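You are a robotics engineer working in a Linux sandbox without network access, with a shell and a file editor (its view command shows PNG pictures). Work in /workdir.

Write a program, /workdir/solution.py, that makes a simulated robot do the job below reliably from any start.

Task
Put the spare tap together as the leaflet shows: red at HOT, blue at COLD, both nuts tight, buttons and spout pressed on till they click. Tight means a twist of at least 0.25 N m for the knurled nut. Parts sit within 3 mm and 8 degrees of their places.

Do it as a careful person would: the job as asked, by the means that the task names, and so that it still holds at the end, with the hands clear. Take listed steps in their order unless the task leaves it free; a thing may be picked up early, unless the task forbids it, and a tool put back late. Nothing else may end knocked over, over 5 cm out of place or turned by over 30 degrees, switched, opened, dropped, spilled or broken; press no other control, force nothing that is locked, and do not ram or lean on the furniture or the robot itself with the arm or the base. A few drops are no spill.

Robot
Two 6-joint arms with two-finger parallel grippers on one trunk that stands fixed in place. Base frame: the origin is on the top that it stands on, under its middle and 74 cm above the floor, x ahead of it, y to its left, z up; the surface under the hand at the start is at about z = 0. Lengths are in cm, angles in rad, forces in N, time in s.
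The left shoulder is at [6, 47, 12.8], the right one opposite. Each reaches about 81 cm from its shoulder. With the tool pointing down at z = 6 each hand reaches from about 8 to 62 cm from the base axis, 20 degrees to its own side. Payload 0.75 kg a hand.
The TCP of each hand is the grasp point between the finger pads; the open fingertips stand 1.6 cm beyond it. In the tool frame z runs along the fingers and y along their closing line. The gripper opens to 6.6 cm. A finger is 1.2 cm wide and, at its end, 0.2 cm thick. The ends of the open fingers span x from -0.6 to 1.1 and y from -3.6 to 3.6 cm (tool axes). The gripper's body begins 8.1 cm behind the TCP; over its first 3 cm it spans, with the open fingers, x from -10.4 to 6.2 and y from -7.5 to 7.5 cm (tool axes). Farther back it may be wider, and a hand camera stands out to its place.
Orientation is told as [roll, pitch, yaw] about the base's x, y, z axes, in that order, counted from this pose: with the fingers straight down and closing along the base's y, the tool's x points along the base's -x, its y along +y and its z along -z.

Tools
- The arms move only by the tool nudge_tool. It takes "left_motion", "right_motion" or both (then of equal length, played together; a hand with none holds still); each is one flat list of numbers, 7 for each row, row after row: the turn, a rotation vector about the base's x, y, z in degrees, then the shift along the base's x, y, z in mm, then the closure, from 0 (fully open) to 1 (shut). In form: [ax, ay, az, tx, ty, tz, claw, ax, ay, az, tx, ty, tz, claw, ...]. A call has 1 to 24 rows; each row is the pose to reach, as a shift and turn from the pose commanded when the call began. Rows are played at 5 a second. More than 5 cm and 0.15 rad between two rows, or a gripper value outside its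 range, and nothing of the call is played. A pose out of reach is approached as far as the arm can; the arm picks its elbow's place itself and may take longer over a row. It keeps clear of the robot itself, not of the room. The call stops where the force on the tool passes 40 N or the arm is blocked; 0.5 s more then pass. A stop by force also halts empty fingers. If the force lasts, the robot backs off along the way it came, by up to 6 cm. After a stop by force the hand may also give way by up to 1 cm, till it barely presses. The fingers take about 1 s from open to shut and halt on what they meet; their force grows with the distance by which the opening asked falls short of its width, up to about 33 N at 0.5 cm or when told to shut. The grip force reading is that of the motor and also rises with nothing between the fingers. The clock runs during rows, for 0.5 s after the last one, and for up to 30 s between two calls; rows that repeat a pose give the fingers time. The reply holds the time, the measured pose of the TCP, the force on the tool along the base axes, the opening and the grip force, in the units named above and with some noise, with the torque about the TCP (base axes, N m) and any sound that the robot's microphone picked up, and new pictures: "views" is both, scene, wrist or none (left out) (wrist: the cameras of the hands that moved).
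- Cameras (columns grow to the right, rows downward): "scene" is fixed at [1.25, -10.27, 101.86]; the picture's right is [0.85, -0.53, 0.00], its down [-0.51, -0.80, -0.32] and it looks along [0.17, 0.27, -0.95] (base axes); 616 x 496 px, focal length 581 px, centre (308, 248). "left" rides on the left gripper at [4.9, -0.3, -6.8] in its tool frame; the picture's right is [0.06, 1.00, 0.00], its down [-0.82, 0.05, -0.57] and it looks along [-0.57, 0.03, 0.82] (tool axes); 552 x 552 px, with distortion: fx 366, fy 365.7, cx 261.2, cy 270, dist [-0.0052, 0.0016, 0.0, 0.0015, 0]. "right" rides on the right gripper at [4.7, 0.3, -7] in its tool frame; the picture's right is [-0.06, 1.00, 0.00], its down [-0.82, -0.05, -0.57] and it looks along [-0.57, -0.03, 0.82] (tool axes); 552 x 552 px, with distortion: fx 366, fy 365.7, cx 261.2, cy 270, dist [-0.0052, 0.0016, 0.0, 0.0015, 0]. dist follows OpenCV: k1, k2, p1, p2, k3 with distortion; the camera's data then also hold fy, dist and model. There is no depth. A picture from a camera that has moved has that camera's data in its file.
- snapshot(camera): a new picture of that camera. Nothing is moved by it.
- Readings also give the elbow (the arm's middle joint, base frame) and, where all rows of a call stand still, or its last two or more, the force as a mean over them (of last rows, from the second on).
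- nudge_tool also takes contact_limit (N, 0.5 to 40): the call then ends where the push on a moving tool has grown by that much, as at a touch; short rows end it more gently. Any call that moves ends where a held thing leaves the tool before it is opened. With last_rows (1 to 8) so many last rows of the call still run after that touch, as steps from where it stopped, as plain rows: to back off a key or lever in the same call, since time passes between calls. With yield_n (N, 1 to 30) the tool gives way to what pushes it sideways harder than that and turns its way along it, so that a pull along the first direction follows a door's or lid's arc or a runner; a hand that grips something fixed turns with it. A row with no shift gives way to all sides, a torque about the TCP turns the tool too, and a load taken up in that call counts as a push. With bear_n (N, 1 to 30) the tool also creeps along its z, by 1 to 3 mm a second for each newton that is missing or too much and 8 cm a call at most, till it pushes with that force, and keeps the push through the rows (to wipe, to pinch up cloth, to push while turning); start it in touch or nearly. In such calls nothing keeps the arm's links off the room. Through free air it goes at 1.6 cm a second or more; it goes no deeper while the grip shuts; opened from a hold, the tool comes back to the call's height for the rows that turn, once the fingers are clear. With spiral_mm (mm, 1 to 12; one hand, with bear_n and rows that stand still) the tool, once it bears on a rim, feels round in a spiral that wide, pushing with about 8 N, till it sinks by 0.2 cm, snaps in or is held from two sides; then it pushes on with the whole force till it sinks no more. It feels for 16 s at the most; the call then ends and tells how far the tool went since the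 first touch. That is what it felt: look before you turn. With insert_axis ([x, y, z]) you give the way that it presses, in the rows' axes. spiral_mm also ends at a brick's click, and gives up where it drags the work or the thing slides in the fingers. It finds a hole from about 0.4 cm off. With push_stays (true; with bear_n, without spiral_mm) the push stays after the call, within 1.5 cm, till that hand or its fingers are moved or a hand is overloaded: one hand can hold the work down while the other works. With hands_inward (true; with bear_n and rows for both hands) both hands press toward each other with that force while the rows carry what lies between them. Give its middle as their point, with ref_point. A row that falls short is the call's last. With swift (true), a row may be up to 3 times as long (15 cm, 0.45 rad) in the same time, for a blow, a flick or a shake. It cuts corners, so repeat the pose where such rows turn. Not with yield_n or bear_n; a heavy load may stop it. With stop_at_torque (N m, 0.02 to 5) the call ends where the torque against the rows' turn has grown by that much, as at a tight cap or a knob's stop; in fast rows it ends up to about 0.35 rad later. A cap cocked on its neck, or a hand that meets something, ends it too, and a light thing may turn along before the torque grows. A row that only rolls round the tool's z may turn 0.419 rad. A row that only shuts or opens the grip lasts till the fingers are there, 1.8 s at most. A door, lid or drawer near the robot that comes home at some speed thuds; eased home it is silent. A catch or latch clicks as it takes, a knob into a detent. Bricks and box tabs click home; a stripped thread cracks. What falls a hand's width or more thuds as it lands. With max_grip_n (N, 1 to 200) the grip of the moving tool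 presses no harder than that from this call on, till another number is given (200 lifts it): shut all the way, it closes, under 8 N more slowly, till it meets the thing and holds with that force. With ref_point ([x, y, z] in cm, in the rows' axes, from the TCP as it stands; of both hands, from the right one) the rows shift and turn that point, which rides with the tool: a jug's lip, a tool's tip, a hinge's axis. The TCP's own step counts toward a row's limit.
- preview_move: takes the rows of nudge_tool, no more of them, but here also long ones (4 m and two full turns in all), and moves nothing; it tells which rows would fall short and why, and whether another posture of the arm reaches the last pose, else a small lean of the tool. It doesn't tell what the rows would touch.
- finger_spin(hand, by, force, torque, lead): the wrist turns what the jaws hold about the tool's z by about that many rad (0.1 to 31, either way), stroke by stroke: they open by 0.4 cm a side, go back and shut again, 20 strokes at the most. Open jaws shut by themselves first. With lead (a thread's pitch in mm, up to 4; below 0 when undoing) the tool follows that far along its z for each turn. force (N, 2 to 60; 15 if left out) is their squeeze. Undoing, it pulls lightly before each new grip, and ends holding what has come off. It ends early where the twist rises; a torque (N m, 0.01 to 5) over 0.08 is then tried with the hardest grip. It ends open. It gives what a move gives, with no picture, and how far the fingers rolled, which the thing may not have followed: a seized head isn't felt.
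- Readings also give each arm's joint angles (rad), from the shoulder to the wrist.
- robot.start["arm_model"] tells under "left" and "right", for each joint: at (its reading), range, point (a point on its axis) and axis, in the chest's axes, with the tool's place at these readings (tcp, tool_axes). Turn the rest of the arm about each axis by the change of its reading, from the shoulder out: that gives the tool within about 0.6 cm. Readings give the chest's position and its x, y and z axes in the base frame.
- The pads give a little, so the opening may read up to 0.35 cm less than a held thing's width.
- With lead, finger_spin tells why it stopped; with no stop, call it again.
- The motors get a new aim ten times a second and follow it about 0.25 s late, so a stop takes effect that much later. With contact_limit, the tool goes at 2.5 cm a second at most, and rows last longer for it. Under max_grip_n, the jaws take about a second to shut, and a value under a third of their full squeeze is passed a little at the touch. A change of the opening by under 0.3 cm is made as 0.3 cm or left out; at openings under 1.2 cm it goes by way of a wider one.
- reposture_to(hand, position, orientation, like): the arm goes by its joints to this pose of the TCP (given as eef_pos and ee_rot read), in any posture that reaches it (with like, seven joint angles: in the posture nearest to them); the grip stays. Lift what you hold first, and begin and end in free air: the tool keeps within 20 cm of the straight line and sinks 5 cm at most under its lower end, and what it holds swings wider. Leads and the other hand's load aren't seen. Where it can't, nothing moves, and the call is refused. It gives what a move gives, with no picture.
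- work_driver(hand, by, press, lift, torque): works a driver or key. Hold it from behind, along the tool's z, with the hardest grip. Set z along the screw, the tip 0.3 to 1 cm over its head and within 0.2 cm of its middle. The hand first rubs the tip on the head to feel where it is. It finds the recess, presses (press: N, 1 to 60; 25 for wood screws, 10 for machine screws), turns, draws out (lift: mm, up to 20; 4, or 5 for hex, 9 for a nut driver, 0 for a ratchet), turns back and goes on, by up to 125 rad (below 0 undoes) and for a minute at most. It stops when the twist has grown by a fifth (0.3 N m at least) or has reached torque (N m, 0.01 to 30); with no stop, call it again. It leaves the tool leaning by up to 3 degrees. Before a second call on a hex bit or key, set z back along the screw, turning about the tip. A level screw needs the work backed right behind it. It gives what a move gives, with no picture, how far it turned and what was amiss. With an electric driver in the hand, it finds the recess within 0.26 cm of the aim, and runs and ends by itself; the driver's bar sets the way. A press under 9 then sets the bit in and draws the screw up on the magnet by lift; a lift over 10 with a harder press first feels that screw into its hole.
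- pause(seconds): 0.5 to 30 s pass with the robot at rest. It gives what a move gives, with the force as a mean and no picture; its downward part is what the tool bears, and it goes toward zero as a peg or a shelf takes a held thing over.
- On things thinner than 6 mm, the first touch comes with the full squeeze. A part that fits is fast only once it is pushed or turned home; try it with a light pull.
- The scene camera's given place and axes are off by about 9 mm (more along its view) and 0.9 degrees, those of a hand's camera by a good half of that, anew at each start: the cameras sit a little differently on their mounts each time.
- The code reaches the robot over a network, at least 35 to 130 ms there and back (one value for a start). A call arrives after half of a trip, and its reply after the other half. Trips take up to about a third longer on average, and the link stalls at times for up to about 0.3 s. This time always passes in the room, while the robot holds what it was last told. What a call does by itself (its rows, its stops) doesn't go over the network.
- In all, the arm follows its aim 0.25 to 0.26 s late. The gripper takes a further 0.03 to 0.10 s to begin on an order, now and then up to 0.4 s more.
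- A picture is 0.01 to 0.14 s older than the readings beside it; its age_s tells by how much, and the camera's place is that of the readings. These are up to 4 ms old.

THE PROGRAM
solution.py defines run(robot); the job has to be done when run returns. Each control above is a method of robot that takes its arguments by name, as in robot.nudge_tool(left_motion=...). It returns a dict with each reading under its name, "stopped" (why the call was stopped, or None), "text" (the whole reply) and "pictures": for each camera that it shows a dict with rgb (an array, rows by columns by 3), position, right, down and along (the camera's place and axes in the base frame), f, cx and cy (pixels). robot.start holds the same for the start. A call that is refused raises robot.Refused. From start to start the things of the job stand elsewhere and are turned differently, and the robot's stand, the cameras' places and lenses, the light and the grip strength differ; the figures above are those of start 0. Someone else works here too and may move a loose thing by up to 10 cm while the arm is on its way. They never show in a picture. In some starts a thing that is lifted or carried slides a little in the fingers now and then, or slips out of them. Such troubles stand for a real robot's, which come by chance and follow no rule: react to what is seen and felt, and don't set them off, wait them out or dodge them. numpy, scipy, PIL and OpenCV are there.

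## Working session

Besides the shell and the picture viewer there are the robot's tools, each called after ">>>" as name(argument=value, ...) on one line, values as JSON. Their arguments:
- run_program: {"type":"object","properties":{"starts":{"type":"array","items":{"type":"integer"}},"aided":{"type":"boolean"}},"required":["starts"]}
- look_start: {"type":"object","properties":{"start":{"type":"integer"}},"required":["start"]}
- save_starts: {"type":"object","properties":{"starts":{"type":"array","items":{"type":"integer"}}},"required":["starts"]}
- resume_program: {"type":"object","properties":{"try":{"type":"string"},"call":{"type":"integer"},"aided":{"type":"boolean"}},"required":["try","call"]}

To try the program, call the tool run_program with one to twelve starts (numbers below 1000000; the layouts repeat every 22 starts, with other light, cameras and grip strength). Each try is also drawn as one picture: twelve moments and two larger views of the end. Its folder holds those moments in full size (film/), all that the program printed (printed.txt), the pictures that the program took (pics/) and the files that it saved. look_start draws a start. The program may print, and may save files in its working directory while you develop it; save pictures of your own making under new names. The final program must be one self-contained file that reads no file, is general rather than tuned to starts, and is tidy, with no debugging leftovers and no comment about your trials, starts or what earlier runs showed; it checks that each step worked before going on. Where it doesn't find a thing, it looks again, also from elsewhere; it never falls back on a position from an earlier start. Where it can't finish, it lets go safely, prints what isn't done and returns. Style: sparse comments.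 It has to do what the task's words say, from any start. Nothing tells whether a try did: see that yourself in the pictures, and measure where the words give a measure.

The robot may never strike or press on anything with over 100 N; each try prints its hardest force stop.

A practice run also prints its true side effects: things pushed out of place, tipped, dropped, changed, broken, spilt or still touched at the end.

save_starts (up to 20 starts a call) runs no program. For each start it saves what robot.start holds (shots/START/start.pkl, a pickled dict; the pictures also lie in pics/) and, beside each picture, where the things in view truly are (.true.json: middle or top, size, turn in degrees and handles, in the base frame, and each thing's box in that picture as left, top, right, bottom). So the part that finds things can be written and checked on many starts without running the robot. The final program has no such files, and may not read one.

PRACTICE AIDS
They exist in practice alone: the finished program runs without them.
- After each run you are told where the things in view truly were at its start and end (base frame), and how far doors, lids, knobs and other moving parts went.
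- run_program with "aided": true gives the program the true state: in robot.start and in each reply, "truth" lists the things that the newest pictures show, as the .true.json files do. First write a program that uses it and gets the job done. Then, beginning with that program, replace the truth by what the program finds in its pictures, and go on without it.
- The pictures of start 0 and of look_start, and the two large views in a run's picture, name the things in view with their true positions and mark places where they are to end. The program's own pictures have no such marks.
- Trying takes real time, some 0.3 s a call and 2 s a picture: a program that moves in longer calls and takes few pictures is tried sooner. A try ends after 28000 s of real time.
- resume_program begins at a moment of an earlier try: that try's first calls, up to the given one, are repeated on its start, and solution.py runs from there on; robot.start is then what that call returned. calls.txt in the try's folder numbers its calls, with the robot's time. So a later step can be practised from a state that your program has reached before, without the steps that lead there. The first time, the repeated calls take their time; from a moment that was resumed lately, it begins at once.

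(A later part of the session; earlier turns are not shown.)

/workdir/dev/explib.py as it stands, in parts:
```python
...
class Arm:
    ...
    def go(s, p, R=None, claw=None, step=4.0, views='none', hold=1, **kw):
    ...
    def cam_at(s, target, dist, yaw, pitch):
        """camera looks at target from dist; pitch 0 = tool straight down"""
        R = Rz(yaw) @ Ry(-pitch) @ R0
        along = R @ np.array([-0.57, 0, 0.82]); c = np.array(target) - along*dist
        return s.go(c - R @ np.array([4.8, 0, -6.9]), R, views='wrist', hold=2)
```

>>> run_program(starts=[0], aided=true)

```text
start 0: the program ran to its end; ended at 25 s after 14 calls; force stops 0; side effects: none; picture: runs/004_start0/film.png
truly, at the start (base frame, cm): red cartridge middle [14.1, 32.8, 3.2], turned 42.0 degrees; valve cover middle [43.0, 20.9, 1.7], turned -93.0 degrees; square handle middle [16.1, 22.0, 1.1], turned 5.0 degrees; blue cartridge middle [42.9, 29.1, 3.2], turned -32.0 degrees; valve cover middle [51.2, 46.7, 1.7], turned -111.0 degrees; square handle middle [34.9, 36.5, 1.1], turned 139.0 degrees; spout flange middle [16.3, -5.7, 0.7], turned 72.0 degrees; knurled nut middle [13.0, 2.6, 0.8], turned 42.0 degrees; red button middle [37.5, 26.3, 0.6], turned 93.0 degrees; knurled nut middle [26.0, -9.1, 0.8], turned 59.0 degrees; blue button middle [22.5, 32.9, 0.6], turned 128.0 degrees; tap spout middle [38.2, -7.7, 4.3], turned 172.0 degrees; cartridge stand middle [21.5, 12.0, 0.7], turned -90.0 degrees; leaflet middle [59.6, 13.2, 13.3], turned -93.0 degrees; spout stand middle [37.7, -22.0, 1.7], turned -90.0 degrees
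truly, at the end (base frame, cm): red cartridge middle [14.1, 32.8, 3.2], turned 42.0 degrees; valve cover middle [43.0, 20.9, 1.7], turned -93.0 degrees; square handle middle [16.1, 22.0, 1.1], turned 5.0 degrees; blue cartridge middle [42.9, 29.1, 3.2], turned -32.0 degrees; valve cover middle [51.2, 46.7, 1.7], turned -111.0 degrees; square handle middle [34.9, 36.5, 1.1], turned 139.0 degrees; spout flange middle [16.3, -5.7, 0.7], turned 72.0 degrees; knurled nut middle [13.0, 2.6, 0.8], turned 42.0 degrees; red button middle [37.5, 26.3, 0.6], turned 93.0 degrees; knurled nut middle [26.0, -9.1, 0.8], turned 59.0 degrees; blue button middle [22.5, 32.9, 0.6], turned 128.0 degrees; tap spout middle [38.2, -7.7, 4.3], turned 172.0 degrees; spout stand middle [37.7, -22.0, 1.7], turned -90.0 degrees; leaflet middle [59.6, 13.2, 13.3], turned -93.0 degrees; cartridge stand middle [21.5, 12.0, 0.7], turned -90.0 degrees
t0 ['.link', 'solution.py', 'printed.txt', 'pics'] ['Refused', 'start']
right cmd [ 25. -40.  30.] err [0.3  0.03 0.71] [ 0.9  0.  -0.1] F [3.0, 0.4, 3.3] None
t: 3.1
left_eef_pos: [37.22, 31.77, 24.45]
left_ee_rot: [0.005, 0.007, -0.002]
left_force: [-0.6, 0.2, -0.2]
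left_moment: [0.03, -0.05, 0.01]
left_finger_gap: 6.6
left_finger_force: 0.1
left_joint angles: [0.454, -0.033, 0.0, 1.557, 0.0, 1.627, 0.452]
left_elbow: [10.49, 44.81, 42.99]
right_eef_pos: [25.3, -39.97, 30.71]
right_ee_rot: [0.004, 0.005, 0.0]
right_force: [3.0, 0.4, 3.3]
right_moment: [0.01, -0.13, 0.01]
right_finger_gap: 6.6
right_finger_force: 0.0
right_joint angles: [0.344, -0.466, 0.0, 1.752, 0.005, 1.861, 0.344]
right_elbow: [-1.7, -49.81, 42.29]
right joints allow a turn about the tool's z of: [2.618, -3.316]
chest position: [0.0, 0.01, 12.81]
chest axes: [[1.0, 0.0, 0.0], [0.0, 1.0, 0.0], [0.0, 0.0, 1.0]]
dict_keys(['stopped', 'text', 't', 'left_eef_pos', 'left_ee_rot', 'left_force', 'left_moment', 'left_finger_gap', 'left_finger_force', 'left_joint angles', 'left_elbow', 'right_eef_pos', 'right_ee_rot', 'right_force', 'right_moment', 'right_finger_gap', 'right_finger_force', 'right_joint angles', 'right_elbow', "right joints allow a turn about the tool's z of", 'chest position', 'chest axes', 'truth', 'pictures'])
left cmd [35. 20. 26.] err [0.03 0.16 0.05] [-0.  -0.4 -0. ] F [-3.6, 3.7, -3.1] None
left cmd [40.62 14.19 27.21] err [-0.14  0.17 -0.06] [ 0.4  0.3 -0.3] F [-4.3, 4.9, -2.9] None
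left cmd [59.51 26.48 23.76] err [-0.1  -0.03 -0.35] [-0.1 -0.1 -0. ] F [-9.1, 2.8, -4.1] None
left cmd [58.86 13.48 23.76] err [ 0.38  8.53 -0.56] [ 0.2  0.4 -0.4] F [-3.3, 2.5, -1.2] None
left cmd [58.21  0.48 23.76] err [ 0.95 21.31 -0.4 ] [-0.  -0.  -0.3] F [-2.9, 3.4, -1.4] None
left cmd [54.95 26.48 17.18] err [ 0.85 21.22 -1.57] [-0.4  1.6 -0. ] F [6.6, -0.2, 0.7] None
left cmd [54.3  13.48 17.18] err [ 0.62 21.37 -0.2 ] [-0.3 -0.1 -0.2] F [-5.9, 1.0, -2.0] None
left cmd [53.65  0.48 17.18] err [ 0.74 21.54 -0.37] [-0.  -0.  -0.2] F [-6.1, 4.1, -2.4] None
left cmd [50.4  26.48 10.61] err [ 0.54 21.17 -1.17] [-0.4  1.5 -0.1] F [5.1, -0.8, -0.3] None
left cmd [49.75 13.48 10.61] err [ 0.46 21.61 -0.2 ] [-0.2 -0.2 -0.1] F [-4.2, 1.8, -1.1] None
left cmd [49.1   0.48 10.61] err [ 0.55 21.53 -0.2 ] [-0.  -0.1 -0.1] F [-5.4, 3.6, -1.0] None
left cmd [35. 20. 26.] err [ 1.04 21.19 -0.72] [0.1 0.8 0.1] F [-0.9, 0.6, -2.4] None
dict_keys(['stopped', 'text', 'taken', 'truth', 'pictures']) taken
```

```bash
cd /workdir/runs/004_start0; ls . pics film; cut -c1-400 calls.txt
```

```text
.:
calls.txt
film
film.png
pics
printed.txt
solution.py

film:
00_0s.png
01_6s.png
02_6s.png
03_13s.png
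04_13s.png
05_19s.png
06_19s.png
07_25s.png
08_25s.png
09_25s.png
10_25s.png
11_25s.png

pics:
000_left.json
000_left.png
000_right.json
000_right.png
000_scene.json
000_scene.png
003_left.json
003_left.png
005_left.json
005_left.png
006_left.json
006_left.png
007_left.json
007_left.png
008_left.json
008_left.png
010_left.json
010_left.png
011_left.json
011_left.png
012_left.json
012_left.png
014_left.json
014_left.png
015_left.json
015_left.png
018_scene.json
018_scene.png
1 3.1 s nudge_tool
2 4.7 s nudge_tool
3 6.3 s nudge_tool
4 8.6 s nudge_tool
5 9.6 s nudge_tool
6 10.4 s nudge_tool
7 13.1 s nudge_tool
8 14.9 s nudge_tool
9 16.8 s nudge_tool
10 19.2 s nudge_tool
11 21.0 s nudge_tool
12 22.8 s nudge_tool
13 25.3 s nudge_tool
14 25.4 s snapshot
```

View /workdir/runs/004_start0/film.png

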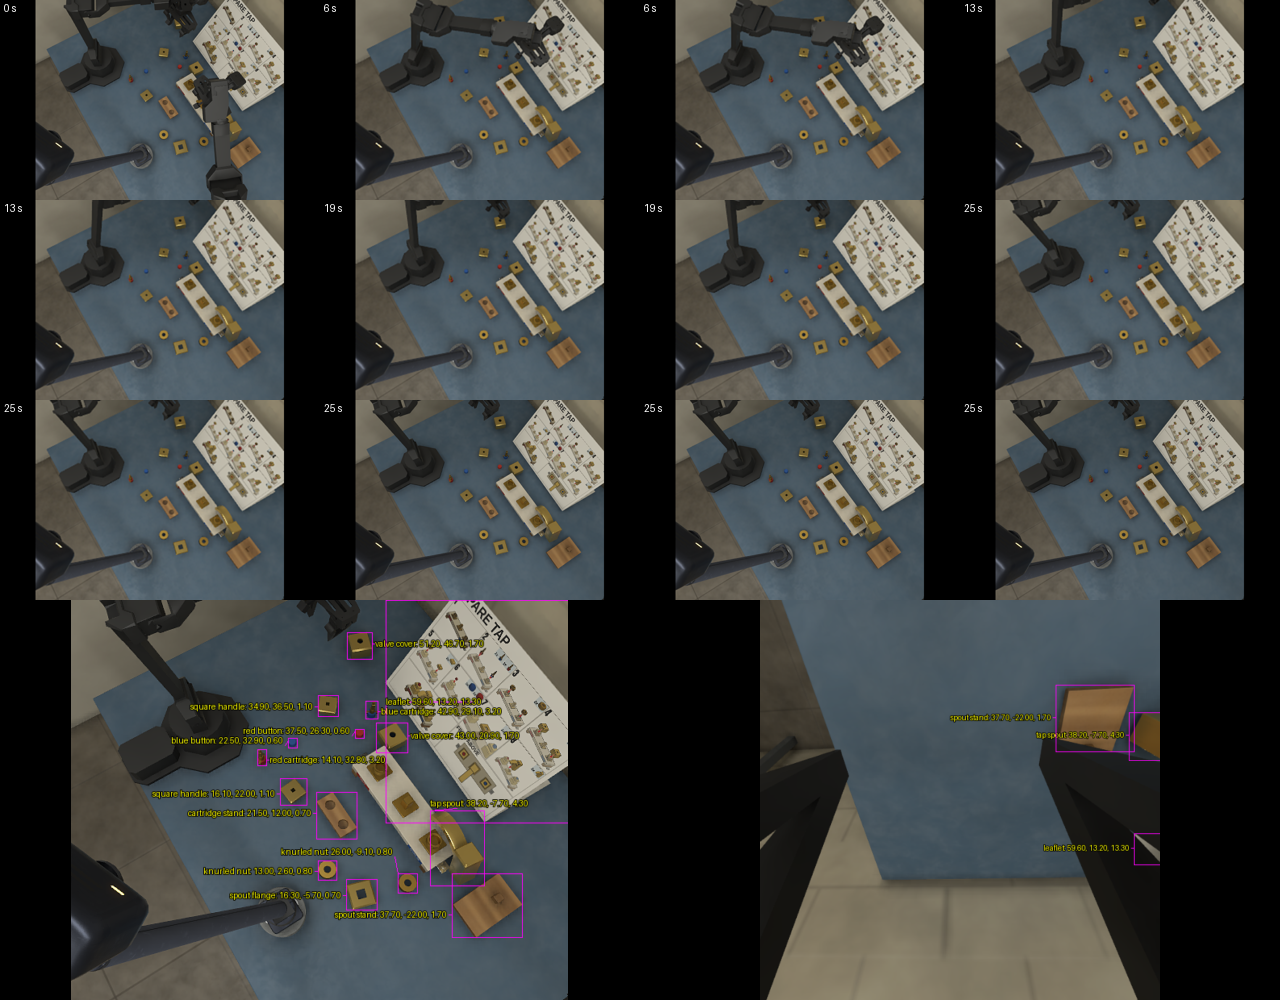

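```bash
cd /workdir; cat > dev/kin.py <<'EOF'
import numpy as np
from scipy.spatial.transform import Rotation as Rot
R0 = np.diag([-1., 1, -1])
def rpy(r): return Rot.from_euler('xyz', r).as_matrix() @ R0
def Rz(d): return Rot.from_euler('z', d, degrees=True).as_matrix()
def Ry(d): return Rot.from_euler('y', d, degrees=True).as_matrix()
def Rx(d): return Rot.from_euler('x', d, degrees=True).as_matrix()
L1, L2, L3, OFF = 30.585, 30.0, 19.97, 0.196
def ik(h, p, R):
    sg = 1 if h == 'left' else -1
    w = np.array(p) - R[:, 2]*L3 - [6, 47*sg, 12.8]
    az = np.arctan2(w[1], w[0]); r = np.hypot(w[0], w[1]); d = np.hypot(r, w[2])
    if d > L1+L2: return None, d
    a1 = np.arctan2(w[2], r) + np.arccos((L1**2+d*d-L2**2)/(2*L1*d))
    bend = np.pi - np.arccos((L1**2+L2**2-d*d)/(2*L1*L2))
    q2 = np.pi/2 - a1 - OFF; q4 = bend + OFF
    F = Rz(np.degrees(az)) @ Ry(np.degrees(bend-a1))
    M = F.T @ R
    q6 = np.arccos(M[0, 2]); q5 = np.arctan2(M[1, 2], -M[2, 2])
    N = (Rx(np.degrees(q5)) @ Ry(np.degrees(q6))).T @ M
    q7 = np.arctan2(N[2, 1], N[1, 1])
    return np.array([-sg*az, q2, 0, q4, -sg*q5, q6, -sg*q7]), d
EOF
python3 -c "
import sys; sys.path.insert(0,'dev')
from kin import *
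import pickle
for i in (0,2,5):
  d=pickle.load(open(f'shots/{i}/start.pkl','rb'))
  for h in ('left','right'):
    print(ik(h,d[h+'_eef_pos'],rpy(d[h+'_ee_rot']))[0].round(3),d[h+'_joint angles'])
"
cat dev/explib.py > solution.py; cat >> solution.py <<'EOF'
def run(robot):
    L, R = Arm(robot,'left'), Arm(robot,'right')
    o = R.go([25,-40,30])
    c = np.array([59.6,13.2,13.3]); up = np.array([19.3*.95,0,26.5]); up/=np.linalg.norm(up)
    L.go([35,20,26])
    L.cam_at(c, 30, -15, 25)
    for v in (6,-1,-8):
        for u in (12,0,-12):
            L.cam_at(c+up*v+[u*.05,u,0], 18, -12 if u>0 else -25 if u==0 else -40, 35)
    L.go([35,20,26],R0)
EOF
python3 -c "
import sys; sys.path.insert(0,'dev')
from kin import *
c = np.array([59.6,13.2,13.3]); up = np.array([19.3*.95,0,26.5]); up/=np.linalg.norm(up)
for v in (6,-1,-8):
  for u in (12,0,-12):
    R = Rz(-12 if u>0 else -25 if u==0 else -40) @ Ry(-35) @ R0
    along = R @ np.array([-0.57, 0, 0.82]); cc = c+up*v+[u*.05,u,0] - along*18
    p=cc - R @ np.array([4.8, 0, -6.9]); print(p.round(1),ik('left',p,R))
"
```

```text
[ 4.550e-01 -3.400e-02  0.000e+00  1.558e+00 -1.000e-03  1.627e+00
  4.520e-01] [0.454, -0.033, 0.0, 1.557, -0.002, 1.627, 0.452]
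[ 1.110e+00  8.220e-01  0.000e+00  2.170e-01 -1.000e-03  2.116e+00
  1.107e+00] [1.11, 0.819, 0.0, 0.225, 0.0, 2.112, 1.108]
[-0.002 -0.341  0.     1.602 -0.     1.888 -0.002] [-0.003, -0.339, 0.0, 1.599, 0.0, 1.89, -0.003]
[ 4.280e-01 -3.350e-01  0.000e+00  1.580e+00 -1.000e-03  1.902e+00
  4.250e-01] [0.428, -0.335, 0.0, 1.581, 0.0, 1.902, 0.426]
[ 1.044e+00  2.300e-01  0.000e+00  1.047e+00 -1.000e-03  1.876e+00
  1.043e+00] [1.044, 0.23, 0.0, 1.047, 0.0, 1.876, 1.042]
[ 0.895  0.248  0.     1.194 -0.     1.712  0.893] [0.895, 0.248, 0.0, 1.196, 0.0, 1.71, 0.894]
[54.8 27.1 21.5] (array([ 0.43647111,  0.19601312,  0.        ,  1.48049595, -0.16922656,
        0.87346844,  0.29630912]), np.float64(48.5147801873809))
[54.9 17.  21.5] (array([ 0.57898385,  0.35467649,  0.        ,  1.24826681, -0.10151904,
        0.93504065,  0.17752894]), np.float64(52.392024124473174))
[55.5  7.  21.5] (array([ 0.67559067,  0.63381199,  0.        ,  0.78796403,  0.0144402 ,
        1.10911234, -0.0248984 ]), np.float64(57.950783381601))
[50.8 27.1 15.8] (array([ 0.48085776,  0.12190448,  0.        ,  1.77847794, -0.25241532,
        0.66331294,  0.42462474]), np.float64(42.591146850147844))
[50.9 17.  15.8] (array([ 0.63003102,  0.27158056,  0.        ,  1.56773529, -0.17070723,
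        0.70747604,  0.28959286]), np.float64(46.88636691257541))
[51.6  7.  15.8] (array([ 0.72624819,  0.4948293 ,  0.        ,  1.21742116, -0.02208105,
        0.81878432,  0.03811875]), np.float64(52.85496990122383))
[46.9 27.1 10. ] (array([ 0.53433736,  0.09881377,  0.        ,  2.02191965, -0.41613622,
        0.47006243,  0.644554  ]), np.float64(37.04494140084218))
[46.9 17.  10. ] (array([ 0.68937953,  0.24535326,  0.        ,  1.81351574, -0.30067357,
        0.50620308,  0.47355858]), np.float64(41.82987703378906))
[47.6  7.  10. ] (array([ 0.78342113,  0.44681243,  0.        ,  1.49561933, -0.08770071,
        0.59178703,  0.14276558]), np.float64(48.2390131737509))
```

```bash
cd /workdir; sed -i 's/for v in (6,-1,-8)/for v in (8,2,-4)/' solution.py
```

```text
(no output)
```

>>> run_program(starts=[0])

```text
start 0: the program ran to its end; ended at 25 s after 13 calls; force stops 0; side effects: none; picture: runs/005_start0/film.png
truly, at the start (base frame, cm): red cartridge middle [14.1, 32.8, 3.2], turned 42.0 degrees; valve cover middle [43.0, 20.9, 1.7], turned -93.0 degrees; square handle middle [16.1, 22.0, 1.1], turned 5.0 degrees; blue cartridge middle [42.9, 29.1, 3.2], turned -32.0 degrees; valve cover middle [51.2, 46.7, 1.7], turned -111.0 degrees; square handle middle [34.9, 36.5, 1.1], turned 139.0 degrees; spout flange middle [16.3, -5.7, 0.7], turned 72.0 degrees; knurled nut middle [13.0, 2.6, 0.8], turned 42.0 degrees; red button middle [37.5, 26.3, 0.6], turned 93.0 degrees; knurled nut middle [26.0, -9.1, 0.8], turned 59.0 degrees; blue button middle [22.5, 32.9, 0.6], turned 128.0 degrees; tap spout middle [38.2, -7.7, 4.3], turned 172.0 degrees; cartridge stand middle [21.5, 12.0, 0.7], turned -90.0 degrees;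 leaflet middle [59.6, 13.2, 13.3], turned -93.0 degrees; spout stand middle [37.7, -22.0, 1.7], turned -90.0 degrees
truly, at the end (base frame, cm): red cartridge middle [14.1, 32.8, 3.2], turned 42.0 degrees; valve cover middle [43.0, 20.9, 1.7], turned -93.0 degrees; square handle middle [16.1, 22.0, 1.1], turned 5.0 degrees; blue cartridge middle [42.9, 29.1, 3.2], turned -32.0 degrees; square handle middle [34.9, 36.5, 1.1], turned 139.0 degrees; spout flange middle [16.3, -5.7, 0.7], turned 72.0 degrees; knurled nut middle [13.0, 2.6, 0.8], turned 42.0 degrees; red button middle [37.5, 26.3, 0.6], turned 93.0 degrees; knurled nut middle [26.0, -9.1, 0.8], turned 59.0 degrees; blue button middle [22.5, 32.9, 0.6], turned 128.0 degrees; tap spout middle [38.2, -7.7, 4.3], turned 172.0 degrees; cartridge stand middle [21.5, 12.0, 0.7], turned -90.0 degrees; leaflet middle [59.6, 13.2, 13.3], turned -93.0 degrees; spout stand middle [37.7, -22.0, 1.7], turned -90.0 degrees
right cmd [ 25. -40.  30.] err [0.32 0.   0.68] [ 0.9  0.  -0. ] F [2.9, 0.4, 3.3] None
left cmd [35. 20. 26.] err [0.02 0.18 0.1 ] [-0.  -0.4 -0.1] F [-3.6, 3.7, -3.1] None
left cmd [41.61 18.02 24.14] err [ 0.09 -0.21 -1.1 ] [1.1 1.2 0.3] F [4.1, -4.1, 1.9] None
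left cmd [55.97 27.07 23.19] err [-0.24 -0.02 -0.2 ] [-0.2  0.2 -0.1] F [-2.3, -0.3, 0.5] None
left cmd [56.01 17.   23.19] err [-0.03  0.19 -0.27] [-0.4  0.2  0.1] F [-5.7, 4.2, -2.8] None
left cmd [56.67  6.97 23.19] err [ 0.16  0.12 -0.52] [-0.2  0.7  0. ] F [-0.9, 1.9, -0.2] None
left cmd [52.55 27.07 18.25] err [-0.01 -0.25 -1.53] [ 0.7  1.6 -0.5] F [5.7, -2.3, 0.5] None
left cmd [52.6  17.   18.25] err [-0.14  0.26 -0.34] [-0.3  0.1  0.1] F [-5.3, 3.8, -2.0] None
left cmd [53.26  6.97 18.25] err [-0.03  0.27 -0.49] [-0.2  0.4 -0.1] F [-5.2, 5.1, -1.9] None
left cmd [49.14 27.07 13.32] err [-0.2  -0.01 -1.18] [ 0.6  1.3 -0.4] F [4.7, -2.8, 0.0] None
left cmd [49.18 17.   13.32] err [-0.17  0.44 -0.24] [0.  0.2 0.1] F [-4.3, 3.1, -0.6] None
left cmd [49.84  6.97 13.32] err [-0.2   0.4  -0.37] [-0.4  0.3  0.1] F [-4.8, 5.0, -0.8] None
left cmd [35. 20. 26.] err [ 0.27 -0.32 -1.25] [ 1.5  0.7 -0.5] F [0.1, -0.6, -2.4] None
```

```bash
cd /workdir; d=$(ls -d runs/* | tail -1); python3 -c "
import cv2,numpy as np,glob
f=sorted(glob.glob('$d/pics/*_left.png'))[1:]
ims=[cv2.imread(x)[::-1,::-1] for x in f]
cv2.imwrite('pics/m0.png',cv2.resize(ims[0],None,fx=2,fy=2,interpolation=cv2.INTER_CUBIC))
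ims=[i[:380] for i in ims[1:]]
cv2.imwrite('pics/m1.png',np.vstack([np.hstack(ims[i:i+3]) for i in (0,3,6)]))
"
```

```text
(no output)
```

View /workdir/pics/m1.png

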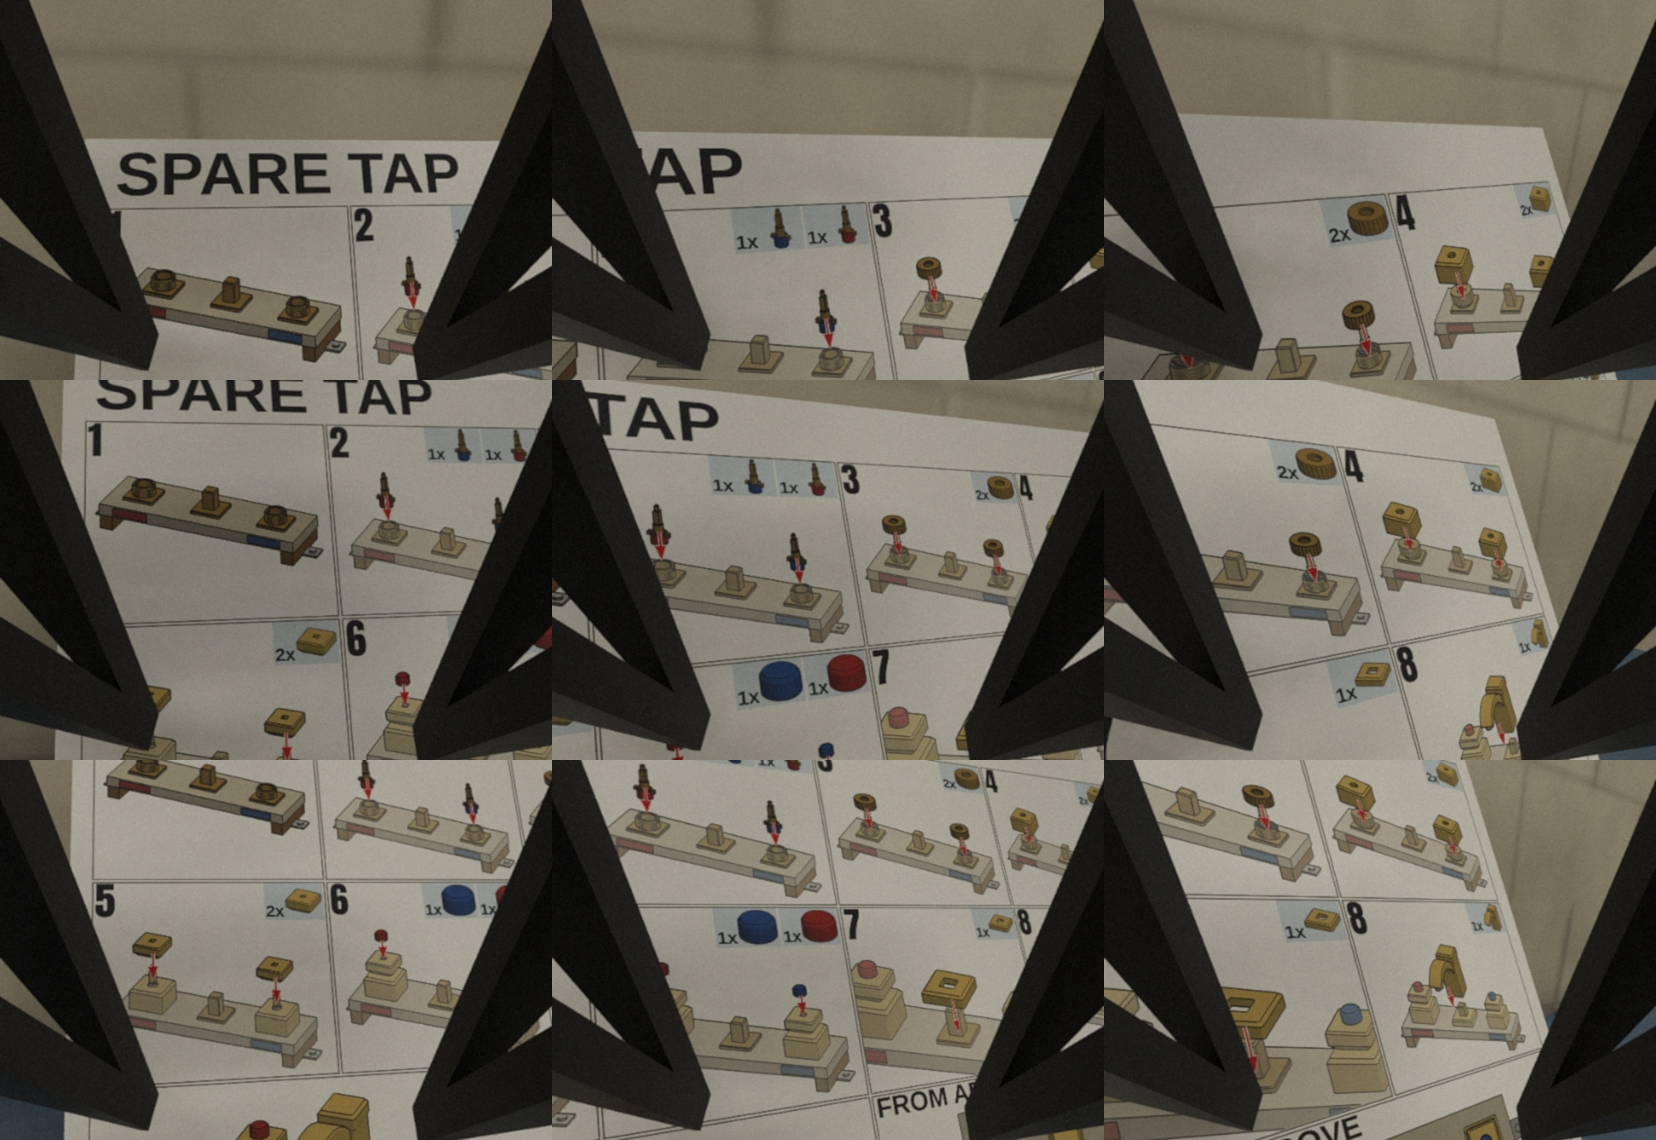

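```bash
cd /workdir; cat > dev/explib.py <<'EOF'
class Arm:
    def __init__(s, robot, h):
        s.r, s.h = robot, h
        s.last = robot.start
        s.p = np.array(robot.start[h+'_eef_pos']); s.R = rpy(robot.start[h+'_ee_rot']); s.claw = 0
    def go(s, p, R=None, claw=None, step=4.0, views='none', hold=1, quiet=False, **kw):
        p = np.array(p, float); R = s.R if R is None else R
        claw = s.claw if claw is None else claw
        q, dd = ik(s.h, p, R)
        if q is None or q[5] > 2.19: print('UNREACHABLE', p, dd, q); return s.last
        rv = Rot.from_matrix(R @ s.R.T).as_rotvec(); d = p - s.p
        n = int(max(1, np.ceil(np.linalg.norm(d)/step), np.ceil(np.linalg.norm(rv)/0.14)))
        if n + hold > 24:
            s.go(s.p + d/2, Rot.from_rotvec(rv/2).as_matrix() @ s.R, claw, step, 'none', 0, **kw)
            return s.go(p, R, claw, step, views, hold, **kw)
        rows = []
        for i in list(range(1, n+1)) + [n]*hold:
            rows += list(np.degrees(rv)*i/n) + list(d*10*i/n) + [claw]
        o = s.r.nudge_tool(**{s.h+'_motion': [float(x) for x in rows]}, views=views, **kw)
        s.p, s.R, s.claw, s.last = p, R, claw, o
        e = Rot.from_matrix(rpy(o[s.h+'_ee_rot']) @ R.T).as_rotvec()
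        if not quiet: print(s.h[0], p.round(2), 'err', (np.array(o[s.h+'_eef_pos'])-p).round(2), np.degrees(e).round(1), 'F', o[s.h+'_force'], o[s.h+'_finger_gap'], o['stopped'] or '')
        LOG.append((s.h, p, R, {k: v for k, v in o.items()}))
        return o
    def cam_at(s, target, dist, yaw, pitch, up=0):
        """camera looks at target from dist; pitch 0 = tool straight down"""
        R = Rz(yaw) @ Ry(-pitch) @ R0
        a = np.radians(34.8-up)
        along = R @ np.array([-np.sin(a), 0, np.cos(a)]); c = np.array(target) - along*dist
        return s.go(c - R @ np.array([4.8, 0, -6.9]), R, views='wrist', hold=3, quiet=True)
LOG = []
def dump(): pickle.dump(LOG, open('log.pkl', 'wb'))
import pickle
EOF
cat dev/kin.py dev/explib.py > solution.py; cat >> solution.py <<'EOF'
def run(robot):
    L, R = Arm(robot,'left'), Arm(robot,'right')
    o = R.go([25,-40,25])
    L.go([32,20,22])
    L.cam_at([53,13,5], 22, -15, 10, 10)
    hot = np.array([37,14.5,5.]); mid = np.array([37,4.7,5.])
    for yaw,pitch,d in [(0,0,13),(-45,0,13),(-90,0,13),(0,-20,16),(-45,25,14)]:
        L.cam_at(hot, d, yaw, pitch, 15)
    for yaw,pitch,d in [(0,0,14),(-45,0,14),(-45,25,14),(0,0,24)]:
        L.cam_at(mid, d, yaw, pitch, 15)
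    L.go([25,25,16],R0)
    for yaw,pitch,d in [(0,0,14),(-48,0,14),(42,0,14),(-48,30,15),(42,30,15),(-48,-20,16)]:
        L.cam_at([14.1,32.8,3.2], d, yaw, pitch, 15)
    L.go([25,25,16],R0)
    for t in ([16.1,22,1.1],[22.5,32.9,.6],[21.5,12,.7],[51.2,46.7,1.7]):
        L.cam_at(t, 13, 0, 0, 15); L.cam_at(t, 14, -20, 25, 15); L.go(L.p+[0,0,10],R0,quiet=True)
    L.go([25,40,25],R0)
    for t in ([26,-9.1,.8],[16.3,-5.7,.7],[37.7,-22,1.7]):
        R.go(np.array(t)+[0,0,14],R0,quiet=True); R.cam_at(t, 13 if t[2]<1 else 20, 20, 0, 15); R.cam_at(t, 14 if t[2]<1 else 20, 50, 25, 15); R.go(R.p+[0,0,10],R0,quiet=True)
    R.cam_at([38.2,-7.7,5],24,0,0,15); R.cam_at([38.2,-7.7,5],24,10,25,15);R.cam_at([38.2,-7.7,5],24,80,15,15)
    dump()
EOF
```

```text
(no output)
```

>>> run_program(starts=[0])

```text
start 0: the program ran to its end; ended at 112 s after 48 calls; force stops 0; side effects: none; picture: runs/006_start0/film.png
truly, at the start (base frame, cm): red cartridge middle [14.1, 32.8, 3.2], turned 42.0 degrees; valve cover middle [43.0, 20.9, 1.7], turned -93.0 degrees; square handle middle [16.1, 22.0, 1.1], turned 5.0 degrees; blue cartridge middle [42.9, 29.1, 3.2], turned -32.0 degrees; valve cover middle [51.2, 46.7, 1.7], turned -111.0 degrees; square handle middle [34.9, 36.5, 1.1], turned 139.0 degrees; spout flange middle [16.3, -5.7, 0.7], turned 72.0 degrees; knurled nut middle [13.0, 2.6, 0.8], turned 42.0 degrees; red button middle [37.5, 26.3, 0.6], turned 93.0 degrees; knurled nut middle [26.0, -9.1, 0.8], turned 59.0 degrees; blue button middle [22.5, 32.9, 0.6], turned 128.0 degrees; tap spout middle [38.2, -7.7, 4.3], turned 172.0 degrees; cartridge stand middle [21.5, 12.0, 0.7], turned -90.0 degrees; leaflet middle [59.6, 13.2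, 13.3], turned -93.0 degrees; spout stand middle [37.7, -22.0, 1.7], turned -90.0 degrees
truly, at the end (base frame, cm): red cartridge middle [14.1, 32.8, 3.2], turned 42.0 degrees; valve cover middle [43.0, 20.9, 1.7], turned -93.0 degrees; square handle middle [16.1, 22.0, 1.1], turned 5.0 degrees; blue cartridge middle [42.9, 29.1, 3.2], turned -32.0 degrees; valve cover middle [51.2, 46.7, 1.7], turned -111.0 degrees; square handle middle [34.9, 36.5, 1.1], turned 139.0 degrees; spout flange middle [16.3, -5.7, 0.7], turned 72.0 degrees; knurled nut middle [13.0, 2.6, 0.8], turned 42.0 degrees; red button middle [37.5, 26.3, 0.6], turned 93.0 degrees; knurled nut middle [26.0, -9.1, 0.8], turned 59.0 degrees; blue button middle [22.5, 32.9, 0.6], turned 128.0 degrees; tap spout middle [38.2, -7.7, 4.3], turned 172.0 degrees; spout stand middle [37.7, -22.0, 1.7], turned -90.0 degrees; cartridge stand middle [21.5, 12.0, 0.7], turned -90.0 degrees; leaflet middle [59.6, 13.2, 13.3], turned -93.0 degrees
r [ 25. -40.  25.] err [0.22 0.02 0.7 ] [ 0.9  0.  -0. ] F [3.1, 0.5, 2.7] 6.6 
l [32. 20. 22.] err [-0.12  0.32  0.1 ] [ 0.3 -0.2 -0.1] F [-2.8, 3.4, -1.5] 6.6 
l [25. 25. 16.] err [ 0.14 -0.09 -0.22] [0.9 0.1 0.1] F [3.2, -3.6, 1.5] 6.6 
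l [25. 25. 16.] err [ 1.16 -1.24  0.24] [13.9 12.4 47.5] F [-3.6, 2.2, -0.8] 6.6 
l [25. 40. 25.] err [ 1.94 -1.46  0.05] [13.7 12.6 47.7] F [3.8, -1.2, 1.2] 6.6
```

```bash
cd /workdir; d=$(ls -d runs/* | tail -1); cat > dev/mont.py <<'EOF'
import cv2,numpy as np,glob,sys
def mont(ims,cols,out):
    h=max(i.shape[0] for i in ims); w=max(i.shape[1] for i in ims)
    ims=[cv2.copyMakeBorder(i,0,h-i.shape[0],0,w-i.shape[1],cv2.BORDER_CONSTANT) for i in ims]
    while len(ims)%cols: ims.append(np.zeros_like(ims[0]))
    cv2.imwrite(out,np.vstack([np.hstack(ims[i:i+cols]) for i in range(0,len(ims),cols)]))
EOF
python3 -c "
import sys; sys.path.insert(0,'dev')
from mont import *
f=sorted(glob.glob('$d/pics/*t.png'))[2:]
print(len(f))
g=lambda x:(255*(cv2.imread(x)/255.)**.7).astype('uint8')
ims=[g(x)[:360,60:480][::-1,::-1].copy() for x in f]
for i,x in zip(ims,f): cv2.putText(i,x[-13:-4],(5,20),0,.6,(0,255,255),1)
mont(ims[:16],4,'pics/m1.png'); mont(ims[16:],4,'pics/m2.png')
"
```

```text
33
```

View /workdir/pics/m1.png

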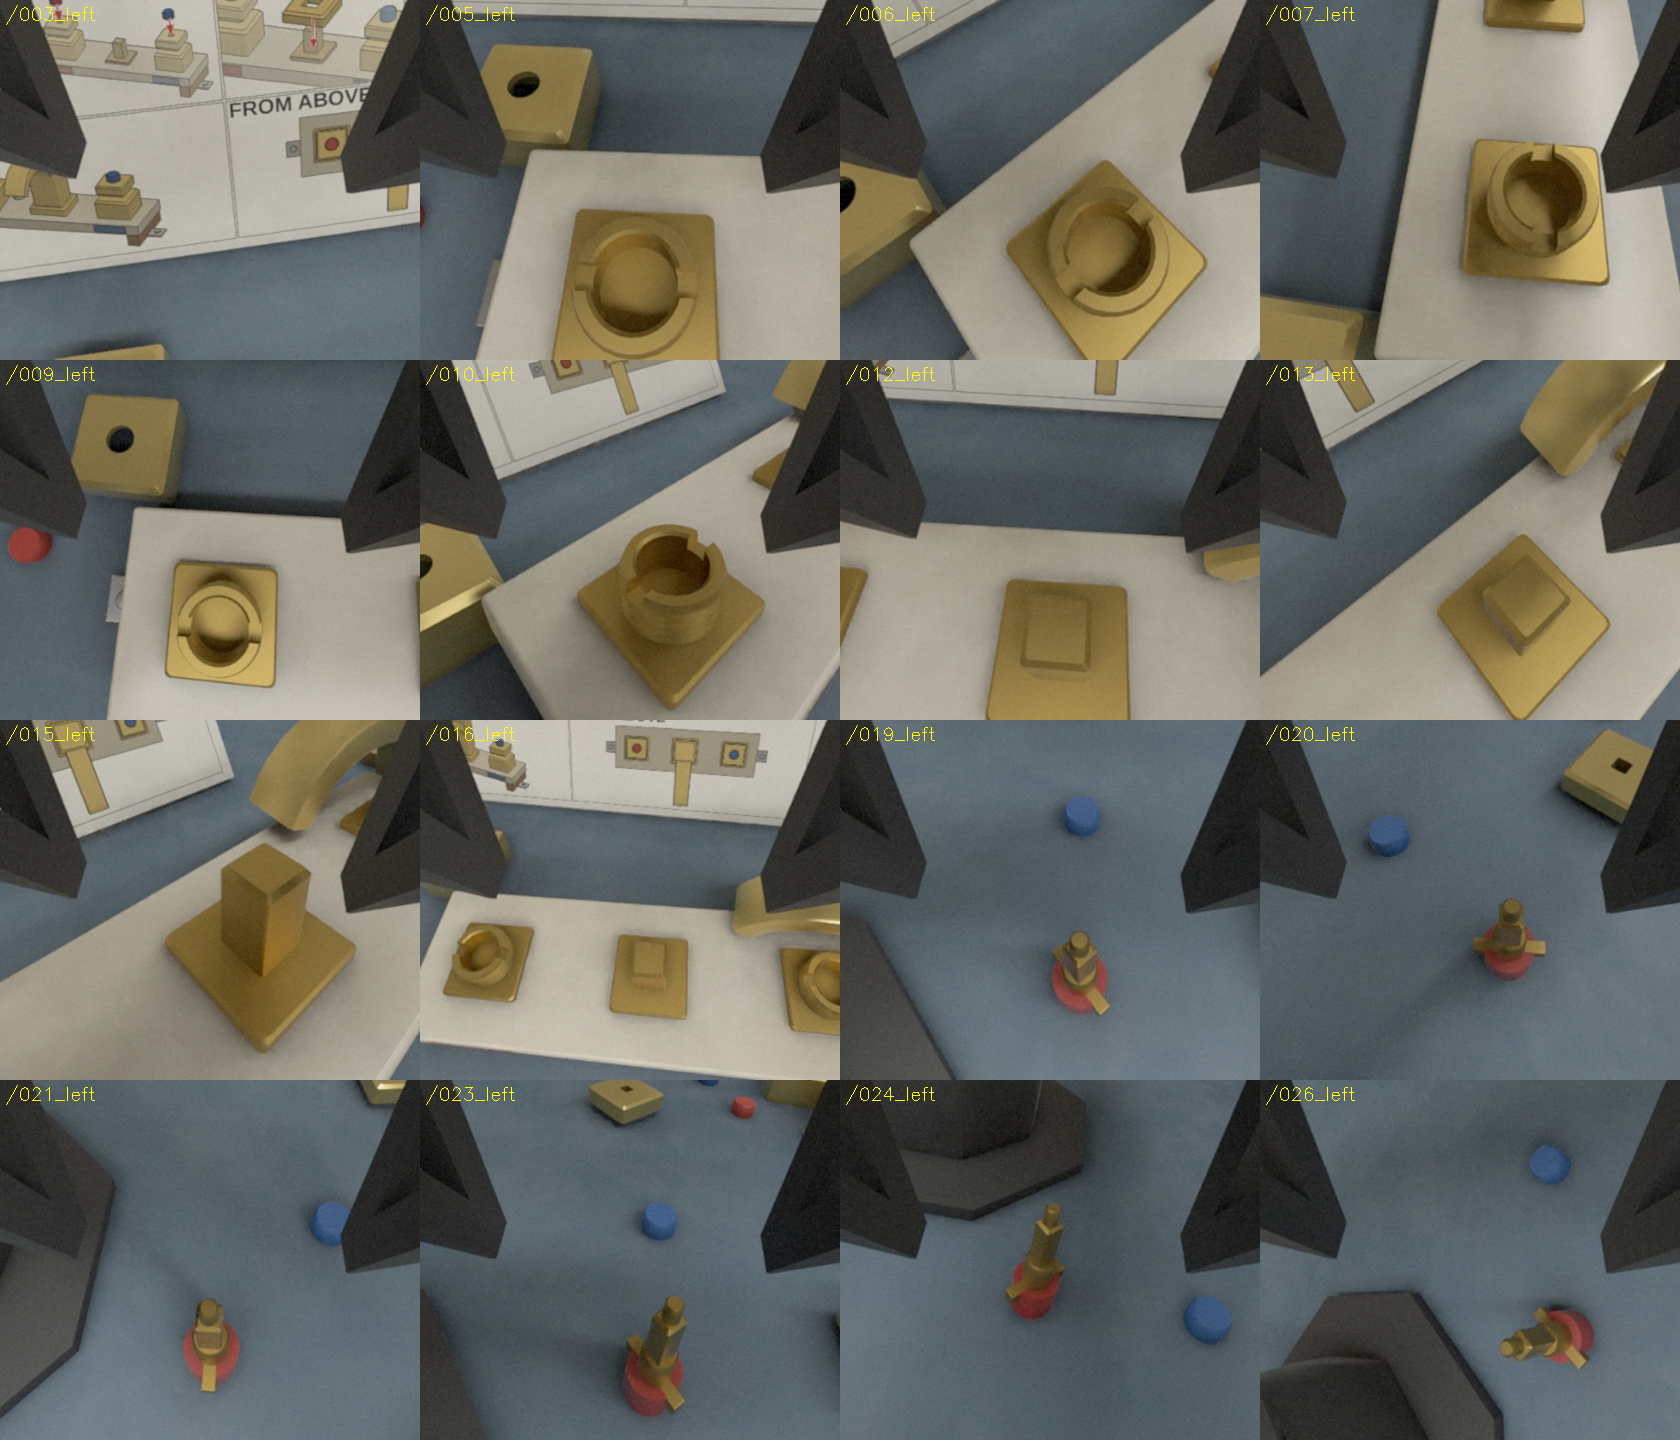

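View /workdir/pics/m2.png

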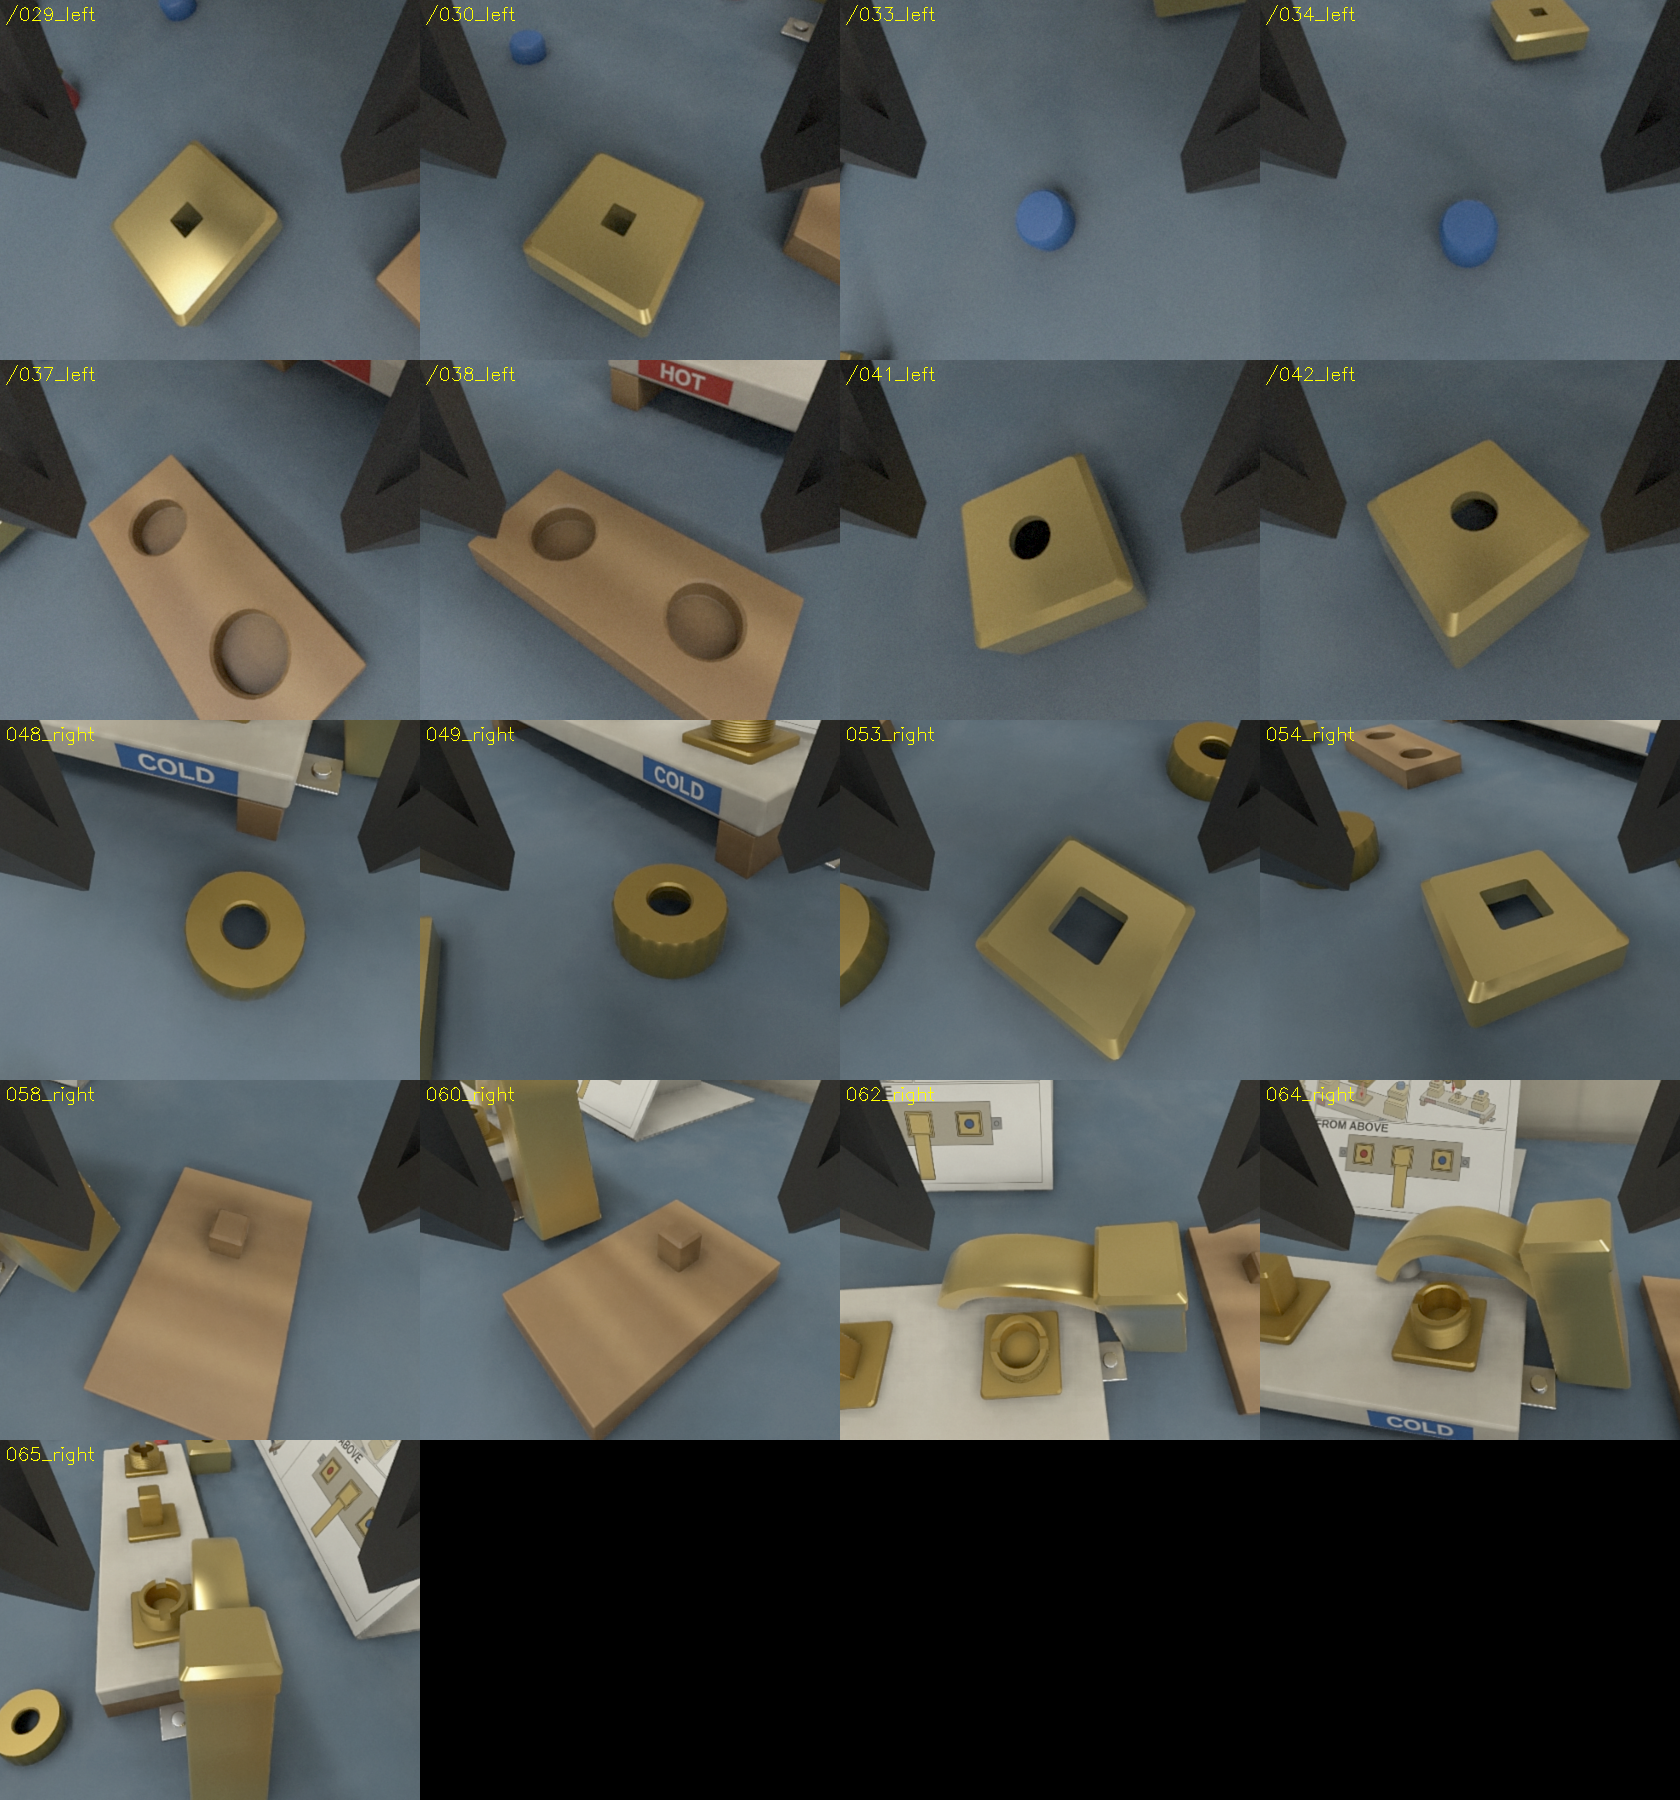

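```bash
cd /workdir; python3 -c "
import sys; sys.path.insert(0,'dev')
from mont import *
d='runs/006_start0/pics/'
def c(n,x,y,r=70,s=3.5):
    im=(255*(cv2.imread(d+n+'.png')/255.)**.7).astype('uint8')[:360,60:480][::-1,::-1]
    return cv2.resize(im[max(0,y-r):y+r,x-r:x+r],None,fx=s,fy=s,interpolation=cv2.INTER_CUBIC)
mont([c('009_left',222,262),c('010_left',252,228),c('015_left',265,190),c('023_left',240,270),c('024_left',200,182),c('020_left',250,220,45,490/90)],3,'pics/m1.png')
"; python3 - <<'EOF'
import pickle,numpy as np
L=pickle.load(open('/workdir/runs/006_start0/log.pkl','rb'))
for i,(h,p,R,o) in enumerate(L):
    t=o['text']
    extra=[l for l in t.split('\n') if not l.startswith(('t:','left_','right_','chest','left joints','right joints'))]
    if extra: print(i,o['stopped'],extra)
EOF
```

```text
16 None ["left hand out of reach, approached as far as the arm can: row 6 (row 6: the arm would meet the robot's body; short by 0.2 cm and 0.07 rad)"]
```

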